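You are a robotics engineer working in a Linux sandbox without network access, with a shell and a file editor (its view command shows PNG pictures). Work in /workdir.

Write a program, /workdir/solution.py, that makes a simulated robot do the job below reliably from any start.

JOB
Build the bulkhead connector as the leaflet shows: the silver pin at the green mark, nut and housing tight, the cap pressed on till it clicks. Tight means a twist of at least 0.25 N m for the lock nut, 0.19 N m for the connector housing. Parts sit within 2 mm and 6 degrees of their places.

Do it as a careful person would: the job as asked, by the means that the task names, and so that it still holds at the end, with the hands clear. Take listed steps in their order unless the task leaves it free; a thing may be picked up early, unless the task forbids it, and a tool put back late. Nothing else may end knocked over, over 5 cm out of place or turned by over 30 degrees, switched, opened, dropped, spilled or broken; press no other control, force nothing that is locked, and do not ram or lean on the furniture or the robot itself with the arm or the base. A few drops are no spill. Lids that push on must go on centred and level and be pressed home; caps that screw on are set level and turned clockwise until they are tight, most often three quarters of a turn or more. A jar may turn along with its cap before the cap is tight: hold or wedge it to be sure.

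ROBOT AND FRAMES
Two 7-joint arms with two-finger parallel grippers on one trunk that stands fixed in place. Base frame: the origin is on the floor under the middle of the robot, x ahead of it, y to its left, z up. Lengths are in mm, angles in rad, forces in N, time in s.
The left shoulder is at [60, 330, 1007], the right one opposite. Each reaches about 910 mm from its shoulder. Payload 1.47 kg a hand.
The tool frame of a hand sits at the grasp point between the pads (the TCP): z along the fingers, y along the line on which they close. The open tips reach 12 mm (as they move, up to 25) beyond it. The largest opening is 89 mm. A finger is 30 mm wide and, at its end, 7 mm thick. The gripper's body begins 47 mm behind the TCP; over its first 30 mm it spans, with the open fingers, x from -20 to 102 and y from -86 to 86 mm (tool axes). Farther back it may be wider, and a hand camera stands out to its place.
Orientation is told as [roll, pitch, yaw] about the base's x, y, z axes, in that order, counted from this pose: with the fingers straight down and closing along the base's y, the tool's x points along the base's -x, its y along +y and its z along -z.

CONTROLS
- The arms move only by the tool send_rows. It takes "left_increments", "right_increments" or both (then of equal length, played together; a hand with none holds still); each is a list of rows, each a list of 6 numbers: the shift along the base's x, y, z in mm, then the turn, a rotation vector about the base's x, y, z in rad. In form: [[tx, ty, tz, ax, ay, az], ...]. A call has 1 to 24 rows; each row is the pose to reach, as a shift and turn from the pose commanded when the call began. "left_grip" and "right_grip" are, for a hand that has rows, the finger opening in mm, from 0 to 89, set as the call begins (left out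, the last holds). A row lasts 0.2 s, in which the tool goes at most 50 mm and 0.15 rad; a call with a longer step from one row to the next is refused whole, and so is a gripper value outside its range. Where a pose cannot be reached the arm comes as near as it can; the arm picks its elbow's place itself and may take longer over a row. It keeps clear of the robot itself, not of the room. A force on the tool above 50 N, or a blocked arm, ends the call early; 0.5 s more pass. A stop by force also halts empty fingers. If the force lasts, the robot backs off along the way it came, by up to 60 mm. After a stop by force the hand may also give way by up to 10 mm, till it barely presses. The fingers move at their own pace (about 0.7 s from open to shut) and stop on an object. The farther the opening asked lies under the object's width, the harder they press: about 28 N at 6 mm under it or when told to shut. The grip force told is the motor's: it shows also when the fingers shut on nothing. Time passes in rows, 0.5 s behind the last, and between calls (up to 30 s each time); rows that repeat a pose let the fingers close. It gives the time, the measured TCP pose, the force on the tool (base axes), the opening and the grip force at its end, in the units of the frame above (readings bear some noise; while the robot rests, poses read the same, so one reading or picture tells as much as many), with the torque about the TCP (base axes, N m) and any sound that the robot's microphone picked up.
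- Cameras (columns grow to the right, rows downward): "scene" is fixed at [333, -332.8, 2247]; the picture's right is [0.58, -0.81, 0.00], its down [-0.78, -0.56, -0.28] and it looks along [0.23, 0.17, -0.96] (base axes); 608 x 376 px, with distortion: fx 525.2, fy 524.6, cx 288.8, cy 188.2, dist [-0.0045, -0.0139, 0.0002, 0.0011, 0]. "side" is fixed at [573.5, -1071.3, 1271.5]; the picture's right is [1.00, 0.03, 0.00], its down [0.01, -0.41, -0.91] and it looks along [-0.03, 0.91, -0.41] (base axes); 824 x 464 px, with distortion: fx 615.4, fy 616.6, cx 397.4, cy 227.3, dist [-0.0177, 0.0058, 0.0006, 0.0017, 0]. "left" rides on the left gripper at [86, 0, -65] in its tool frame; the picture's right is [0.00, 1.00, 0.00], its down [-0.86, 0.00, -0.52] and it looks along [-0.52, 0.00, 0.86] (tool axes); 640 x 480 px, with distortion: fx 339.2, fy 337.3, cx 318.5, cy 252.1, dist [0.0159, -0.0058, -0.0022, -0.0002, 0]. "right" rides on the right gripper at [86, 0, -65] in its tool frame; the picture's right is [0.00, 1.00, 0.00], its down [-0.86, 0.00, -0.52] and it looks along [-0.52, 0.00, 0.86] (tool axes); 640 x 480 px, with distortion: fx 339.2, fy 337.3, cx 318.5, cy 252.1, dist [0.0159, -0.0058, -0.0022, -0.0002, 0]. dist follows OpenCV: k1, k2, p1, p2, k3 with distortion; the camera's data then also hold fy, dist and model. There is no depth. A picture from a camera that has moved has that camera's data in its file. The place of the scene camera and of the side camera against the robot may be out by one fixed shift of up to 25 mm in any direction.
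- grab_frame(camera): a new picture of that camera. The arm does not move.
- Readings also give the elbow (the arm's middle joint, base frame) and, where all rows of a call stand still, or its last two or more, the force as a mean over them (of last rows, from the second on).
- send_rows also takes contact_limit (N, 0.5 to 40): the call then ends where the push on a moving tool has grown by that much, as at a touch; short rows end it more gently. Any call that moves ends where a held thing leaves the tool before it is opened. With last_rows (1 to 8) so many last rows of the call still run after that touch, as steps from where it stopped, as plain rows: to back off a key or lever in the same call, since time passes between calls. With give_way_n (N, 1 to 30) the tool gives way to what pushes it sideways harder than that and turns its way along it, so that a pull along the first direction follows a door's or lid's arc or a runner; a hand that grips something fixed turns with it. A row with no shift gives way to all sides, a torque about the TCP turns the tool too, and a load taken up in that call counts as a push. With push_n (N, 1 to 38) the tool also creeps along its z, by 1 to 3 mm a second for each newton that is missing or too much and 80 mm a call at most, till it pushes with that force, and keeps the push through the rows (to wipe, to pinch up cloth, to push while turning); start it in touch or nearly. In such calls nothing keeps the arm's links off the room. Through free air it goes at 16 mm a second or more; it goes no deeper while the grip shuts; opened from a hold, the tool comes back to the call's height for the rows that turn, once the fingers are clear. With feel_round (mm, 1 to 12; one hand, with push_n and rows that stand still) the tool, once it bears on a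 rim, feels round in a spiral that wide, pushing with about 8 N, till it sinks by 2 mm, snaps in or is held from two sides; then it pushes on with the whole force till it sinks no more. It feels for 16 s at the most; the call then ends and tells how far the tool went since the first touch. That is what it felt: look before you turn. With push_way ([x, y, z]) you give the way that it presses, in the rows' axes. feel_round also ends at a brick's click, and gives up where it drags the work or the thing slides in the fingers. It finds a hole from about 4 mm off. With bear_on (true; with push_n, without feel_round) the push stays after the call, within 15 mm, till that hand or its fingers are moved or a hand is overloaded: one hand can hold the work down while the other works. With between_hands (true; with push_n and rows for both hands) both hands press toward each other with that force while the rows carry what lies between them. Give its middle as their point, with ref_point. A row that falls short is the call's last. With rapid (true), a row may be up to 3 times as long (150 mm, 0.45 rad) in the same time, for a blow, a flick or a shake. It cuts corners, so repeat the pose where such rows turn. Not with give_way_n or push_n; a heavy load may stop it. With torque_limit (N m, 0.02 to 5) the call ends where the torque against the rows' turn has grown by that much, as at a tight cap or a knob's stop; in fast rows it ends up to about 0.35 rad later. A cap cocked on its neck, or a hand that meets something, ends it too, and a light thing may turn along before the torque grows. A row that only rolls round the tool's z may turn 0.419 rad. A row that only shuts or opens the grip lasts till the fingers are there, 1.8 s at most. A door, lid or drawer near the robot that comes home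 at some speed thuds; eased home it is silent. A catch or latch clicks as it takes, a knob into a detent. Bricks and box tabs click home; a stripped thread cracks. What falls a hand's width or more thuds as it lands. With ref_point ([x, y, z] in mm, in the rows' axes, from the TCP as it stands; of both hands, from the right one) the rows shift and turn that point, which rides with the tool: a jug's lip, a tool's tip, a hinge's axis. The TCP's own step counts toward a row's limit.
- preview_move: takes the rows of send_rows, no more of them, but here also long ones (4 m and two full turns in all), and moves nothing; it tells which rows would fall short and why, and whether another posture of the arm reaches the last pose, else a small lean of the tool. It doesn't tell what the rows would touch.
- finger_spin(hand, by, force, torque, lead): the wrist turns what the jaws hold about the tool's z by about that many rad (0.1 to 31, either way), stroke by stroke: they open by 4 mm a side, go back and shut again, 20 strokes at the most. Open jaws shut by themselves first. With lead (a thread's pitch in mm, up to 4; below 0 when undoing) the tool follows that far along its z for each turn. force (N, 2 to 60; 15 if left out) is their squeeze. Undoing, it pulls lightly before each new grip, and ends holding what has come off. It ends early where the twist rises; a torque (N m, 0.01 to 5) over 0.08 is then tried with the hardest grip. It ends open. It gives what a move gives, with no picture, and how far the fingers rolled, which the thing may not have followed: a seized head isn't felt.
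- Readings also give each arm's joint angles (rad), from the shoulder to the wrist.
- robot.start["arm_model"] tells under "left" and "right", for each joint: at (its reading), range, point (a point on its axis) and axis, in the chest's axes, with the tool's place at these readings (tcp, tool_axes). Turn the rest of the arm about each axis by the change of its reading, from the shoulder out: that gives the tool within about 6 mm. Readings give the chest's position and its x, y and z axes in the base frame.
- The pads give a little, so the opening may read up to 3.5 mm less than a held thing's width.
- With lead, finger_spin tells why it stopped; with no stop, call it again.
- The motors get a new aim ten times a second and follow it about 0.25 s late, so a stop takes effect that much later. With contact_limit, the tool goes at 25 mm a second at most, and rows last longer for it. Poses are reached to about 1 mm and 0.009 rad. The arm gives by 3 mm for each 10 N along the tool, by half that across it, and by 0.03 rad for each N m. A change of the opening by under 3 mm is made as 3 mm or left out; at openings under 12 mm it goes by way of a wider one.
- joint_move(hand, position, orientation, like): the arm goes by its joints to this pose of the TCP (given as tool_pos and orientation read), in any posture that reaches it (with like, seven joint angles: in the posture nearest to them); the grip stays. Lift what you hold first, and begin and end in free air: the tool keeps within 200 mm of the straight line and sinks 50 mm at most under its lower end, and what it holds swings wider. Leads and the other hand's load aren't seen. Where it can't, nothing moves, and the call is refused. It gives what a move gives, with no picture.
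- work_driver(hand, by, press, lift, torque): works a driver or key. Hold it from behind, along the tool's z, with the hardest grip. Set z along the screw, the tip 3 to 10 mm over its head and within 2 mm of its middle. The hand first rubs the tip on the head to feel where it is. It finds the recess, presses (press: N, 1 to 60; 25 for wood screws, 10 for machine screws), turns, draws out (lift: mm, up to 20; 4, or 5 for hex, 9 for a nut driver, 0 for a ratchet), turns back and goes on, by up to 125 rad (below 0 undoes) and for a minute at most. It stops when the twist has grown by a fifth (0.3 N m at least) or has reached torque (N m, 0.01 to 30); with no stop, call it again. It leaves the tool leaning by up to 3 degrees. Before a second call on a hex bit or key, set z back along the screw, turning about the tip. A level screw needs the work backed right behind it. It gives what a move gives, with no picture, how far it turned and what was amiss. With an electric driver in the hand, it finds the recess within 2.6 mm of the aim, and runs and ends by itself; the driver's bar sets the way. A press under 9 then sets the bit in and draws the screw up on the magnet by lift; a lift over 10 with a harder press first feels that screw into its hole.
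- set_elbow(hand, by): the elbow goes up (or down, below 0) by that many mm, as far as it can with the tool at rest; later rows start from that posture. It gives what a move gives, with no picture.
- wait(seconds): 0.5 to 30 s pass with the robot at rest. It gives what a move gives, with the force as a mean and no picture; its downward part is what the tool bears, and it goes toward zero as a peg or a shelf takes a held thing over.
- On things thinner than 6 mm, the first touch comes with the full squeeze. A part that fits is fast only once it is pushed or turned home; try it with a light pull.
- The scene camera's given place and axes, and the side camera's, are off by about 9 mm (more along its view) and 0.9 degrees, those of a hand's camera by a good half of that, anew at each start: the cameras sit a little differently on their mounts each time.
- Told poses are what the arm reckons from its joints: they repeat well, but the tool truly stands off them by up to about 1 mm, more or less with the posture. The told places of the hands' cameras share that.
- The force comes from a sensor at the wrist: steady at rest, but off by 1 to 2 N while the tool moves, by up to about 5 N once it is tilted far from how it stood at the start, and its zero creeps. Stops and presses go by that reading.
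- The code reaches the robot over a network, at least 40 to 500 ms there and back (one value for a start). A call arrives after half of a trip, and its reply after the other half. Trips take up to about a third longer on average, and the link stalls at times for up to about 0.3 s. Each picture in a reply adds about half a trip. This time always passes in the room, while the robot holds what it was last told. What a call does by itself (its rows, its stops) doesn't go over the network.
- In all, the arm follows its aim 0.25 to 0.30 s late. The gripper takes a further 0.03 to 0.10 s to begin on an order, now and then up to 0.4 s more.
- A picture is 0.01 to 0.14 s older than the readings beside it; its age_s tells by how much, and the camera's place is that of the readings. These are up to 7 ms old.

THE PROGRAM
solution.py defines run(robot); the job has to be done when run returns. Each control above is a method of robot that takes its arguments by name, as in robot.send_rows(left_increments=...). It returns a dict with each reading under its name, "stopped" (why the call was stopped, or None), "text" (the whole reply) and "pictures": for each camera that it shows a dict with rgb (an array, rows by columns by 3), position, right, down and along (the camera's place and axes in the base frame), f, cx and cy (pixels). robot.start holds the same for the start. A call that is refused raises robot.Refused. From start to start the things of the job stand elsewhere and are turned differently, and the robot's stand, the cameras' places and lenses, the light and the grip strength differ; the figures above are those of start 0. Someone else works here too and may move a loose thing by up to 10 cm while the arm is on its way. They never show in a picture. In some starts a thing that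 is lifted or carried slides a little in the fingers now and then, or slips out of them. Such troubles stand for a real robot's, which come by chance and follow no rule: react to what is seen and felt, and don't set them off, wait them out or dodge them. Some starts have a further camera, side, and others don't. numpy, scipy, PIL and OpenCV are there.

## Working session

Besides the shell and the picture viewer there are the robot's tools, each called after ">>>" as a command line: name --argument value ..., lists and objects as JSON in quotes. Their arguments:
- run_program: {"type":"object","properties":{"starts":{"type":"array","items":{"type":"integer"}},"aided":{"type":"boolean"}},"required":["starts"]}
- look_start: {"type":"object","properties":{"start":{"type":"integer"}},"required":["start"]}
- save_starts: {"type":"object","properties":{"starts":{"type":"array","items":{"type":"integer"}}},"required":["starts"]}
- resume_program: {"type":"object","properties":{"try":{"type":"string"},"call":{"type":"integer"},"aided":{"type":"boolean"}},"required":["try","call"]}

Start 0 reads:
time: 0.0
left_tool_pos: [432.2, 165.4, 1018.6]
left_orientation: [0.0, 0.0, 0.0]
left_ft_force: [0.0, 0.0, 0.0]
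left_moment: [0.0, 0.0, 0.0]
left_grip_width: 88.8
left_grip_force: 0.1
left_joint angles: [0.688, -0.246, -0.244, 2.142, -0.063, 1.239, -2.67]
left_elbow: [51.0, 353.9, 1304.2]
right_tool_pos: [328.3, -627.4, 1022.5]
right_orientation: [0.0, 0.0, 0.0]
right_ft_force: [0.0, 0.0, 0.0]
right_moment: [0.0, 0.0, 0.0]
right_grip_width: 88.8
right_grip_force: 0.1
right_joint angles: [-0.983, -0.264, 0.129, 2.152, 0.035, 1.251, 2.272]
right_elbow: [50.9, -305.0, 1302.8]
chest position: [0.1, 0.0, 1007.0]
chest axes: [[1.0, 0.0004, 0.0], [-0.0004, 1.0, 0.0], [0.0, 0.0, 1.0]]
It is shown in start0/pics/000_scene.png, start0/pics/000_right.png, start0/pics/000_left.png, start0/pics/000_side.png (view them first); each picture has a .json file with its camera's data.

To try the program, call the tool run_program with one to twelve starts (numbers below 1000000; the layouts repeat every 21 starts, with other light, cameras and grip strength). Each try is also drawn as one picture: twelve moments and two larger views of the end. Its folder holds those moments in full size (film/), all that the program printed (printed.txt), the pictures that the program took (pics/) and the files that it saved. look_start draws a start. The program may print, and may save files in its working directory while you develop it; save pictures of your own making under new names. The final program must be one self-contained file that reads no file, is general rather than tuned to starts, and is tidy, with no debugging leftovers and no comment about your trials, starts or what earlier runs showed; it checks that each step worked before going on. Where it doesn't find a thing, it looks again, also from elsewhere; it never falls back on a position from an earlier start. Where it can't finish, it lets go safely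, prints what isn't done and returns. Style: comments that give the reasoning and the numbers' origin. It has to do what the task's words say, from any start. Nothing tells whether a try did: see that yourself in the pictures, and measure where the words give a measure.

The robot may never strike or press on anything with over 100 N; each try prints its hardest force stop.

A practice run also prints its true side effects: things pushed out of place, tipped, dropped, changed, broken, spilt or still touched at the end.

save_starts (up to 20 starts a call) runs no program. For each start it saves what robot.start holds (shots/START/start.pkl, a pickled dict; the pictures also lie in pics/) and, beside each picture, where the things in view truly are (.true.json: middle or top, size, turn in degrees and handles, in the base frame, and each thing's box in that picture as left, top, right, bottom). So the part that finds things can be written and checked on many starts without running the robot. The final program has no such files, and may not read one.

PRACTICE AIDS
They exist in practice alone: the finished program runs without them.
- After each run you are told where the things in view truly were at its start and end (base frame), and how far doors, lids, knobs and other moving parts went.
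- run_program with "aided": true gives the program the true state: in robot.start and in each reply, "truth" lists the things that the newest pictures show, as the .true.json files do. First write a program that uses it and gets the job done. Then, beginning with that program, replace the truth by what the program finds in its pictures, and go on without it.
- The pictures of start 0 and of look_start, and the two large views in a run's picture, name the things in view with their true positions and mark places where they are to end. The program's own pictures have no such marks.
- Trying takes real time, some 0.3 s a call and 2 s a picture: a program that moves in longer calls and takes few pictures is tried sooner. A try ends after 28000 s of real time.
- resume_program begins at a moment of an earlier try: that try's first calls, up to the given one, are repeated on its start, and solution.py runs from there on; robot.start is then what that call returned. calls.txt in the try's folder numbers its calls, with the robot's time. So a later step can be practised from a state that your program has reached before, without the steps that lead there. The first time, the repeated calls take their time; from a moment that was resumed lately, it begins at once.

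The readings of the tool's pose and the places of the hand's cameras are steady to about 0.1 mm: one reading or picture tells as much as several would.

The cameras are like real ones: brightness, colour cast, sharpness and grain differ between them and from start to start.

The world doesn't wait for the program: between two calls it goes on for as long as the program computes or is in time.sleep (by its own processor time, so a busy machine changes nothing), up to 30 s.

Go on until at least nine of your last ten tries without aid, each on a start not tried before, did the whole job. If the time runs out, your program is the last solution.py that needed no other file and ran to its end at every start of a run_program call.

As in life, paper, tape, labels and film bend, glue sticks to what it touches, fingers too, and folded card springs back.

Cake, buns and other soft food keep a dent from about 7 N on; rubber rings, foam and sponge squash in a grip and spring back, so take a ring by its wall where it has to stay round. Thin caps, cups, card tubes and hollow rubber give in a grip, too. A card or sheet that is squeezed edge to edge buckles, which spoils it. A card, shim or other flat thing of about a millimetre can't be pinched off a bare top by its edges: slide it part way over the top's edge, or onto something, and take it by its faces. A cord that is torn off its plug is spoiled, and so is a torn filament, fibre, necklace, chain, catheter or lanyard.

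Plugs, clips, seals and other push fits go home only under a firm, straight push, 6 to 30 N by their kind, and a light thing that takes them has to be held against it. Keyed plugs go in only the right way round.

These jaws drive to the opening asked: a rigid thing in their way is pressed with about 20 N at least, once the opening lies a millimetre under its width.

```bash
cd /workdir; ls -laR . | head -50; cat start0/pics/*.json; nproc; free -g; python3 -c "import cv2, scipy, numpy; print(cv2.__version__, scipy.__version__, numpy.__version__)"
```

```text
.:
total 16
drwxr-xr-x  4 agent agent 4096 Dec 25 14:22 .
drwxr-xr-x 22 root  root  4096 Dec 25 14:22 ..
drwxr-xr-x  2 agent agent 4096 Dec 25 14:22 pics
drwxr-xr-x  3 agent agent 4096 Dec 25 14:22 start0

./pics:
total 8
drwxr-xr-x 2 agent agent 4096 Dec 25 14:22 .
drwxr-xr-x 4 agent agent 4096 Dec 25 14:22 ..

./start0:
total 12
drwxr-xr-x 3 agent agent 4096 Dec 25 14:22 .
drwxr-xr-x 4 agent agent 4096 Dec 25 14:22 ..
drwxr-xr-x 2 agent agent 4096 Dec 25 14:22 pics

./start0/pics:
total 1556
drwxr-xr-x 2 agent agent   4096 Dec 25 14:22 .
drwxr-xr-x 3 agent agent   4096 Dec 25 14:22 ..
-rw-r--r-- 1 agent agent    273 Jan  1  1970 000_left.json
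-rw-r--r-- 1 agent agent 369300 Jan  1  1970 000_left.png
-rw-r--r-- 1 agent agent    275 Jan  1  1970 000_right.json
-rw-r--r-- 1 agent agent 311992 Jan  1  1970 000_right.png
-rw-r--r-- 1 agent agent    275 Jan  1  1970 000_scene.json
-rw-r--r-- 1 agent agent 377657 Jan  1  1970 000_scene.png
-rw-r--r-- 1 agent agent    275 Jan  1  1970 000_side.json
-rw-r--r-- 1 agent agent 498070 Jan  1  1970 000_side.png
{"position": [346.6, 165.6, 1081.9], "right": [-0.0015, 1.0, -0.0005], "down": [0.8557, 0.0016, 0.5175], "along": [0.5175, 0.0003, -0.8557], "f": 339.2, "cx": 318.5, "cy": 252.1, "fy": 337.3, "dist": [0.0159, -0.0058, -0.0022, -0.0002, 0], "model": "radial", "age_s": 0.04}{"position": [242.5, -628.3, 1086.7], "right": [-0.0013, 1.0, -0.0002], "down": [0.8558, 0.0012, 0.5173], "along": [0.5173, 0.0005, -0.8558], "f": 339.2, "cx": 318.5, "cy": 252.1, "fy": 337.3, "dist": [0.0159, -0.0058, -0.0022, -0.0002, 0], "model": "radial", "age_s": 0.018}{"position": [333.0, -332.8, 2247.0], "right": [0.5843, -0.8115, 0.0], "down": [-0.778, -0.5602, -0.2843], "along": [0.2307, 0.1661, -0.9587], "f": 525.2, "cx": 288.8, "cy": 188.2, "fy": 524.6, "dist": [-0.0045, -0.0139, 0.0002, 0.0011, 0], "model": "radial", "age_s": 0.021}{"position": [573.5, -1071.3, 1271.5], "right": [0.9995, 0.0325, 0.0], "down": [0.0134, -0.4125, -0.9109], "along": [-0.0296, 0.9104, -0.4127], "f": 615.4, "cx": 397.4, "cy": 227.3, "fy": 616.6, "dist": [-0.0177, 0.0058, 0.0006, 0.0017, 0], "model": "radial", "age_s": 0.039}2
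               total        used        free      shared  buff/cache   available
Mem:               3           0           3           0           0           3
Swap:              0           0           0
4.12.0 1.16.1 2.3.5
```

View /workdir/start0/pics/000_scene.png

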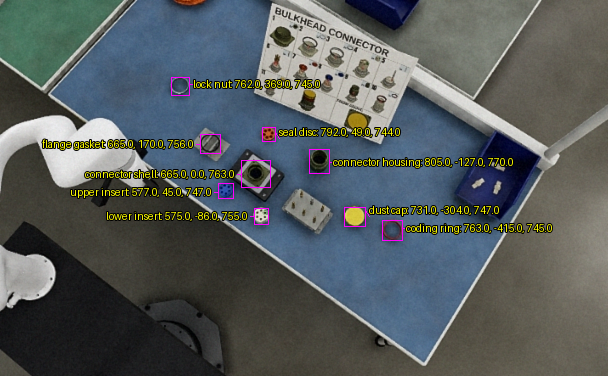

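View /workdir/start0/pics/000_right.png

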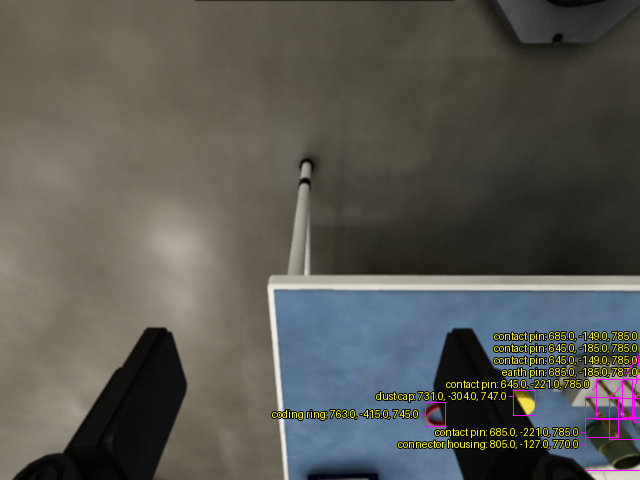

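View /workdir/start0/pics/000_left.png

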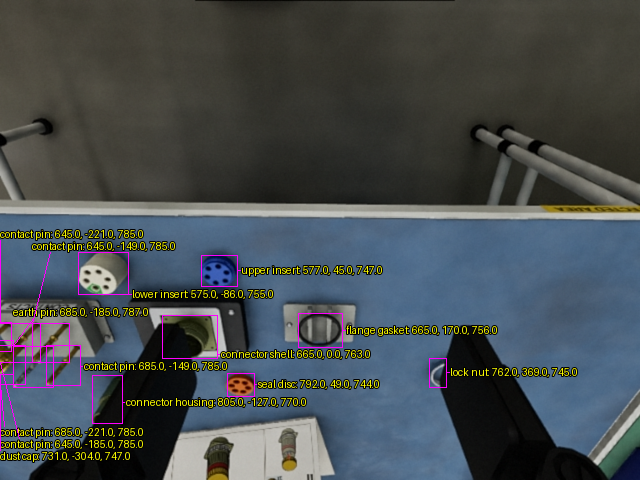

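View /workdir/start0/pics/000_side.png

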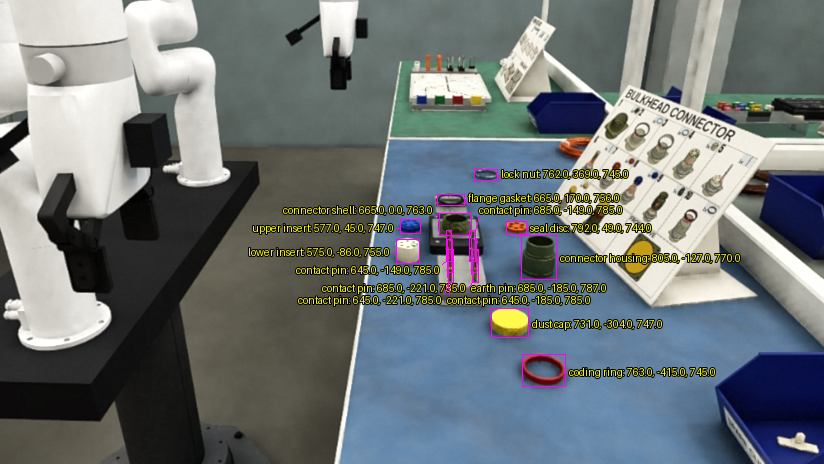

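>>> save_starts --starts '[0,1,2,3,4,5,6,7,8,9,10,11,12,13,14,15,16,17,18,19]'

```text
shots/0: start.pkl, pics/000_scene.true.json, pics/000_right.true.json, pics/000_left.true.json, pics/000_side.true.json
shots/1: start.pkl, pics/000_scene.true.json, pics/000_right.true.json, pics/000_left.true.json, pics/000_side.true.json
shots/2: start.pkl, pics/000_scene.true.json, pics/000_right.true.json, pics/000_left.true.json, pics/000_side.true.json
shots/3: start.pkl, pics/000_scene.true.json, pics/000_right.true.json, pics/000_left.true.json, pics/000_side.true.json
shots/4: start.pkl, pics/000_scene.true.json, pics/000_right.true.json, pics/000_left.true.json, pics/000_side.true.json
shots/5: start.pkl, pics/000_scene.true.json, pics/000_right.true.json, pics/000_left.true.json, pics/000_side.true.json
shots/6: start.pkl, pics/000_scene.true.json, pics/000_right.true.json, pics/000_left.true.json, pics/000_side.true.json
shots/7: start.pkl, pics/000_scene.true.json, pics/000_right.true.json, pics/000_left.true.json, pics/000_side.true.json
shots/8: start.pkl, pics/000_scene.true.json, pics/000_right.true.json, pics/000_left.true.json, pics/000_side.true.json
shots/9: start.pkl, pics/000_scene.true.json, pics/000_right.true.json, pics/000_left.true.json, pics/000_side.true.json
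shots/10: start.pkl, pics/000_scene.true.json, pics/000_right.true.json, pics/000_left.true.json, pics/000_side.true.json
shots/11: start.pkl, pics/000_scene.true.json, pics/000_right.true.json, pics/000_left.true.json, pics/000_side.true.json
shots/12: start.pkl, pics/000_scene.true.json, pics/000_right.true.json, pics/000_left.true.json, pics/000_side.true.json
shots/13: start.pkl, pics/000_scene.true.json, pics/000_right.true.json, pics/000_left.true.json, pics/000_side.true.json
shots/14: start.pkl, pics/000_scene.true.json, pics/000_right.true.json, pics/000_left.true.json, pics/000_side.true.json
shots/15: start.pkl, pics/000_scene.true.json, pics/000_right.true.json, pics/000_left.true.json, pics/000_side.true.json
shots/16: start.pkl, pics/000_scene.true.json, pics/000_right.true.json, pics/000_left.true.json, pics/000_side.true.json
shots/17: start.pkl, pics/000_scene.true.json, pics/000_right.true.json, pics/000_left.true.json, pics/000_side.true.json
shots/18: start.pkl, pics/000_scene.true.json, pics/000_right.true.json, pics/000_left.true.json, pics/000_side.true.json
shots/19: start.pkl, pics/000_scene.true.json, pics/000_right.true.json, pics/000_left.true.json, pics/000_side.true.json
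```

>>> save_starts --starts '[20]'

```text
shots/20: start.pkl, pics/000_scene.true.json, pics/000_right.true.json, pics/000_left.true.json, pics/000_side.true.json
```

```bash
cd /workdir; ls -R shots/0; cat shots/0/pics/000_scene.true.json; echo; cat shots/0/pics/000_side.true.json; python3 -c "
import pickle
d=pickle.load(open('shots/0/start.pkl','rb'))
for k,v in d.items():
    if k=='pictures':
        for c,p in v.items(): print(c,{a:(b if a!='rgb' else b.shape) for a,b in p.items()})
    else: print(k,':',v)
"
```

```text
shots/0:
pics
start.pkl

shots/0/pics:
000_left.json
000_left.png
000_left.true.json
000_right.json
000_right.png
000_right.true.json
000_scene.json
000_scene.png
000_scene.true.json
000_side.json
000_side.png
000_side.true.json
{"time_s": 0.0, "things": [{"name": "flange gasket", "centre": [665.0, 170.0, 756.0], "size": [58.0, 58.0, 4.0], "yaw": -90.0, "tilt": 0, "foot_top_z": [754.0, 758.0], "box": [200, 134, 220, 153]}, {"name": "lower insert", "centre": [575.0, -86.0, 755.0], "size": [42.0, 40.0, 31.0], "yaw": -26.0, "tilt": 0, "foot_top_z": [740.0, 771.0], "box": [254, 208, 268, 224]}, {"name": "earth pin", "centre": [685.0, -185.0, 787.0], "size": [9.0, 9.0, 86.0], "yaw": -90.0, "tilt": 0, "foot_top_z": [744.0, 830.0]}, {"name": "contact pin", "centre": [685.0, -221.0, 785.0], "size": [9.0, 9.0, 83.0], "yaw": -90.0, "tilt": 0, "foot_top_z": [744.0, 827.0]}, {"name": "contact pin", "centre": [645.0, -149.0, 785.0], "size": [9.0, 9.0, 83.0], "yaw": -90.0, "tilt": 0, "foot_top_z": [744.0, 827.0]}, {"name": "contact pin", "centre": [645.0, -185.0, 785.0], "size": [9.0, 9.0, 83.0], "yaw": -90.0, "tilt": 0, "foot_top_z": [744.0, 827.0]}, {"name": "contact pin", "centre": [645.0, -221.0, 785.0], "size": [9.0, 9.0, 83.0], "yaw": -90.0, "tilt":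 0, "foot_top_z": [744.0, 827.0]}, {"name": "contact pin", "centre": [685.0, -149.0, 785.0], "size": [9.0, 9.0, 83.0], "yaw": -90.0, "tilt": 0, "foot_top_z": [744.0, 827.0]}, {"name": "seal disc", "centre": [792.0, 49.0, 744.0], "size": [41.0, 41.0, 9.0], "yaw": -162.0, "tilt": 0, "foot_top_z": [740.0, 749.0], "box": [262, 127, 275, 141]}, {"name": "upper insert", "centre": [577.0, 45.0, 747.0], "size": [41.0, 41.0, 14.0], "yaw": 46.0, "tilt": 0, "foot_top_z": [740.0, 754.0], "box": [218, 183, 233, 198]}, {"name": "coding ring", "centre": [763.0, -415.0, 745.0], "size": [55.0, 55.0, 10.0], "yaw": -46.0, "tilt": 0, "foot_top_z": [740.0, 750.0], "box": [382, 220, 402, 240]}, {"name": "lock nut", "centre": [762.0, 369.0, 745.0], "size": [57.0, 57.0, 9.0], "yaw": 20.0, "tilt": 0, "foot_top_z": [740.0, 749.0], "box": [171, 77, 189, 95]}, {"name": "connector housing", "centre": [805.0, -127.0, 770.0], "size": [56.0, 56.0, 60.0], "yaw": -54.0, "tilt": 0, "foot_top_z": [740.0, 800.0], "box": [309, 149, 329, 173]}, {"name": "dust cap", "centre": [731.0, -304.0, 747.0], "size": [55.0, 55.0, 15.0], "yaw": 42.0, "tilt": 0, "foot_top_z": [740.0, 755.0], "box": [344, 207, 365, 226]}, {"name": "connector shell", "centre": [665.0, 0.0, 763.0], "size": [62.0, 62.0, 43.0], "yaw": -90.0, "tilt": 0, "foot_top_z": [742.0, 785.0], "box": [241, 160, 270, 187]}]}
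{"time_s": 0.0, "things": [{"name": "flange gasket", "centre": [665.0, 170.0, 756.0], "size": [58.0, 58.0, 4.0], "yaw": -90.0, "tilt": 0, "foot_top_z": [754.0, 758.0], "box": [437, 194, 464, 205]}, {"name": "lower insert", "centre": [575.0, -86.0, 755.0], "size": [42.0, 40.0, 31.0], "yaw": -26.0, "tilt": 0, "foot_top_z": [740.0, 771.0], "box": [396, 239, 419, 263]}, {"name": "earth pin", "centre": [685.0, -185.0, 787.0], "size": [9.0, 9.0, 86.0], "yaw": -90.0, "tilt": 0, "foot_top_z": [744.0, 830.0], "box": [471, 238, 476, 272]}, {"name": "contact pin", "centre": [685.0, -221.0, 785.0], "size": [9.0, 9.0, 83.0], "yaw": -90.0, "tilt": 0, "foot_top_z": [744.0, 827.0], "box": [472, 249, 478, 282]}, {"name": "contact pin", "centre": [645.0, -149.0, 785.0], "size": [9.0, 9.0, 83.0], "yaw": -90.0, "tilt": 0, "foot_top_z": [744.0, 827.0], "box": [446, 230, 451, 261]}, {"name": "contact pin", "centre": [645.0, -185.0, 785.0], "size": [9.0, 9.0, 83.0], "yaw": -90.0, "tilt": 0, "foot_top_z": [744.0, 827.0], "box": [447, 239, 452, 272]}, {"name": "contact pin", "centre": [645.0, -221.0, 785.0], "size": [9.0, 9.0, 83.0], "yaw": -90.0, "tilt": 0, "foot_top_z": [744.0, 827.0], "box": [448, 249, 453, 282]}, {"name": "contact pin", "centre": [685.0, -149.0, 785.0], "size": [9.0, 9.0, 83.0], "yaw": -90.0, "tilt": 0, "foot_top_z": [744.0, 827.0], "box": [469, 230, 475, 261]}, {"name": "seal disc", "centre": [792.0, 49.0, 744.0], "size": [41.0, 41.0, 9.0], "yaw": -162.0, "tilt": 0, "foot_top_z": [740.0, 749.0], "box": [506, 221, 526, 234]}, {"name": "upper insert", "centre": [577.0, 45.0, 747.0], "size": [41.0, 41.0, 14.0], "yaw": 46.0, "tilt": 0, "foot_top_z": [740.0, 754.0], "box": [400, 219, 420, 233]}, {"name": "coding ring", "centre": [763.0, -415.0, 745.0], "size": [55.0, 55.0, 10.0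], "yaw": -46.0, "tilt": 0, "foot_top_z": [740.0, 750.0], "box": [522, 354, 565, 386]}, {"name": "lock nut", "centre": [762.0, 369.0, 745.0], "size": [57.0, 57.0, 9.0], "yaw": 20.0, "tilt": 0, "foot_top_z": [740.0, 749.0], "box": [474, 169, 497, 180]}, {"name": "connector housing", "centre": [805.0, -127.0, 770.0], "size": [56.0, 56.0, 60.0], "yaw": -54.0, "tilt": 0, "foot_top_z": [740.0, 800.0], "box": [521, 235, 556, 279]}, {"name": "dust cap", "centre": [731.0, -304.0, 747.0], "size": [55.0, 55.0, 15.0], "yaw": 42.0, "tilt": 0, "foot_top_z": [740.0, 755.0], "box": [491, 308, 528, 337]}, {"name": "connector shell", "centre": [665.0, 0.0, 763.0], "size": [62.0, 62.0, 43.0], "yaw": -90.0, "tilt": 0, "foot_top_z": [742.0, 785.0], "box": [439, 213, 471, 235]}]}stopped : None
text : time: 0.0
left_tool_pos: [432.2, 165.4, 1018.6]
left_orientation: [0.0, 0.0, 0.0]
left_ft_force: [0.0, 0.0, 0.0]
left_moment: [0.0, 0.0, 0.0]
left_grip_width: 88.8
left_grip_force: 0.1
left_joint angles: [0.688, -0.246, -0.244, 2.142, -0.063, 1.239, -2.67]
left_elbow: [51.0, 353.9, 1304.2]
right_tool_pos: [328.3, -627.4, 1022.5]
right_orientation: [0.0, 0.0, 0.0]
right_ft_force: [0.0, 0.0, 0.0]
right_moment: [0.0, 0.0, 0.0]
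right_grip_width: 88.8
right_grip_force: 0.1
right_joint angles: [-0.983, -0.264, 0.129, 2.152, 0.035, 1.251, 2.272]
right_elbow: [50.9, -305.0, 1302.8]
chest position: [0.1, 0.0, 1007.0]
chest axes: [[1.0, 0.0004, 0.0], [-0.0004, 1.0, 0.0], [0.0, 0.0, 1.0]]
time : 0.0
left_tool_pos : [432.2, 165.4, 1018.6]
left_orientation : [0.0, 0.0, 0.0]
left_ft_force : [0.0, 0.0, 0.0]
left_moment : [0.0, 0.0, 0.0]
left_grip_width : 88.8
left_grip_force : 0.1
left_joint angles : [0.688, -0.246, -0.244, 2.142, -0.063, 1.239, -2.67]
left_elbow : [51.0, 353.9, 1304.2]
right_tool_pos : [328.3, -627.4, 1022.5]
right_orientation : [0.0, 0.0, 0.0]
right_ft_force : [0.0, 0.0, 0.0]
right_moment : [0.0, 0.0, 0.0]
right_grip_width : 88.8
right_grip_force : 0.1
right_joint angles : [-0.983, -0.264, 0.129, 2.152, 0.035, 1.251, 2.272]
right_elbow : [50.9, -305.0, 1302.8]
chest position : [0.1, 0.0, 1007.0]
chest axes : [[1.0, 0.0004, 0.0], [-0.0004, 1.0, 0.0], [0.0, 0.0, 1.0]]
scene {'position': array([ 333. , -332.8, 2247. ]), 'right': array([ 0.5843, -0.8115,  0.    ]), 'down': array([-0.778 , -0.5602, -0.2843]), 'along': array([ 0.2307,  0.1661, -0.9587]), 'f': 525.2, 'cx': 288.8, 'cy': 188.2, 'fy': 524.6, 'dist': array([-0.0045, -0.0139,  0.0002,  0.0011,  0.    ]), 'model': 'radial', 'age_s': 0.021, 'rgb': (376, 608, 3)}
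right {'position': array([ 242.5, -628.3, 1086.7]), 'right': array([-1.3e-03,  1.0e+00, -2.0e-04]), 'down': array([0.8558, 0.0012, 0.5173]), 'along': array([ 5.173e-01,  5.000e-04, -8.558e-01]), 'f': 339.2, 'cx': 318.5, 'cy': 252.1, 'fy': 337.3, 'dist': array([ 0.0159, -0.0058, -0.0022, -0.0002,  0.    ]), 'model': 'radial', 'age_s': 0.018, 'rgb': (480, 640, 3)}
left {'position': array([ 346.6,  165.6, 1081.9]), 'right': array([-1.5e-03,  1.0e+00, -5.0e-04]), 'down': array([0.8557, 0.0016, 0.5175]), 'along': array([ 5.175e-01,  3.000e-04, -8.557e-01]), 'f': 339.2, 'cx': 318.5, 'cy': 252.1, 'fy': 337.3, 'dist': array([ 0.0159, -0.0058, -0.0022, -0.0002,  0.    ]), 'model': 'radial', 'age_s': 0.04, 'rgb': (480, 640, 3)}
side {'position': array([  573.5, -1071.3,  1271.5]), 'right': array([0.9995, 0.0325, 0.    ]), 'down': array([ 0.0134, -0.4125, -0.9109]), 'along': array([-0.0296,  0.9104, -0.4127]), 'f': 615.4, 'cx': 397.4, 'cy': 227.3, 'fy': 616.6, 'dist': array([-0.0177,  0.0058,  0.0006,  0.0017,  0.    ]), 'model': 'radial', 'age_s': 0.039, 'rgb': (464, 824, 3)}
arm_model : {'left': {'at': [0.68801, -0.24574, -0.24487, 2.141, -0.06196, 1.23988, -2.67088], 'range': [[-3.05433, 3.05433], [-2.02458, 2.05949], [-3.05433, 3.05433], [-0.05236, 3.15905], [-3.05433, 3.05433], [-1.65806, 3.10669], [-3.05433, 3.05433]], 'point': [[60.0, 330.0, 0.0], [60.0, 330.0, 0.0], [4.9, 375.3, 284.2], [51.2, 353.7, 296.6], [364.5, 199.8, 258.4], [364.5, 199.8, 258.4], [432.2, 165.3, 161.4]], 'axis': [[0.0, 0.0, -1.0], [0.635, 0.7725, 0.0], [0.188, -0.1545, -0.9699], [0.4344, 0.8988, -0.059], [-0.843, 0.4288, 0.3249], [0.4532, 0.8914, -0.0004], [0.0003, 0.0003, 1.0]], 'slides': [False, False, False, False, False, False, False], 'tcp': [432.2, 165.3, 11.6], 'tool_axes': [[-1.0, -0.0003, 0.0003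], [-0.0003, 1.0, -0.0003], [-0.0003, -0.0003, -1.0]]}, 'right': {'at': [-0.98175, -0.26354, 0.12915, 2.15269, 0.03526, 1.25053, 2.27329], 'range': [[-3.05433, 3.05433], [-2.02458, 2.05949], [-3.05433, 3.05433], [-0.05236, 3.15905], [-3.05433, 3.05433], [-1.65806, 3.10669], [-3.05433, 3.05433]], 'point': [[60.0, -330.0, 0.0], [60.0, -330.0, 0.0], [17.6, -266.5, 282.9], [51.1, -304.6, 296.4], [279.1, -569.5, 262.1], [279.1, -569.5, 262.1], [328.2, -627.5, 165.1]], 'axis': [[0.0, 0.0, 1.0], [0.8315, 0.5556, 0.0], [-0.1447, 0.2166, 0.9655], [0.7554, 0.6544, -0.0336], [0.6134, -0.7243, -0.3149], [0.7631, 0.6463, -0.0002], [-0.0002, 0.0, -1.0]], 'slides': [False, False, False, False, False, False, False], 'tcp': [328.2, -627.5, 15.3], 'tool_axes': [[-1.0, -0.0003, 0.0002], [-0.0003, 1.0, 0.0], [-0.0002, 0.0, -1.0]]}}
```

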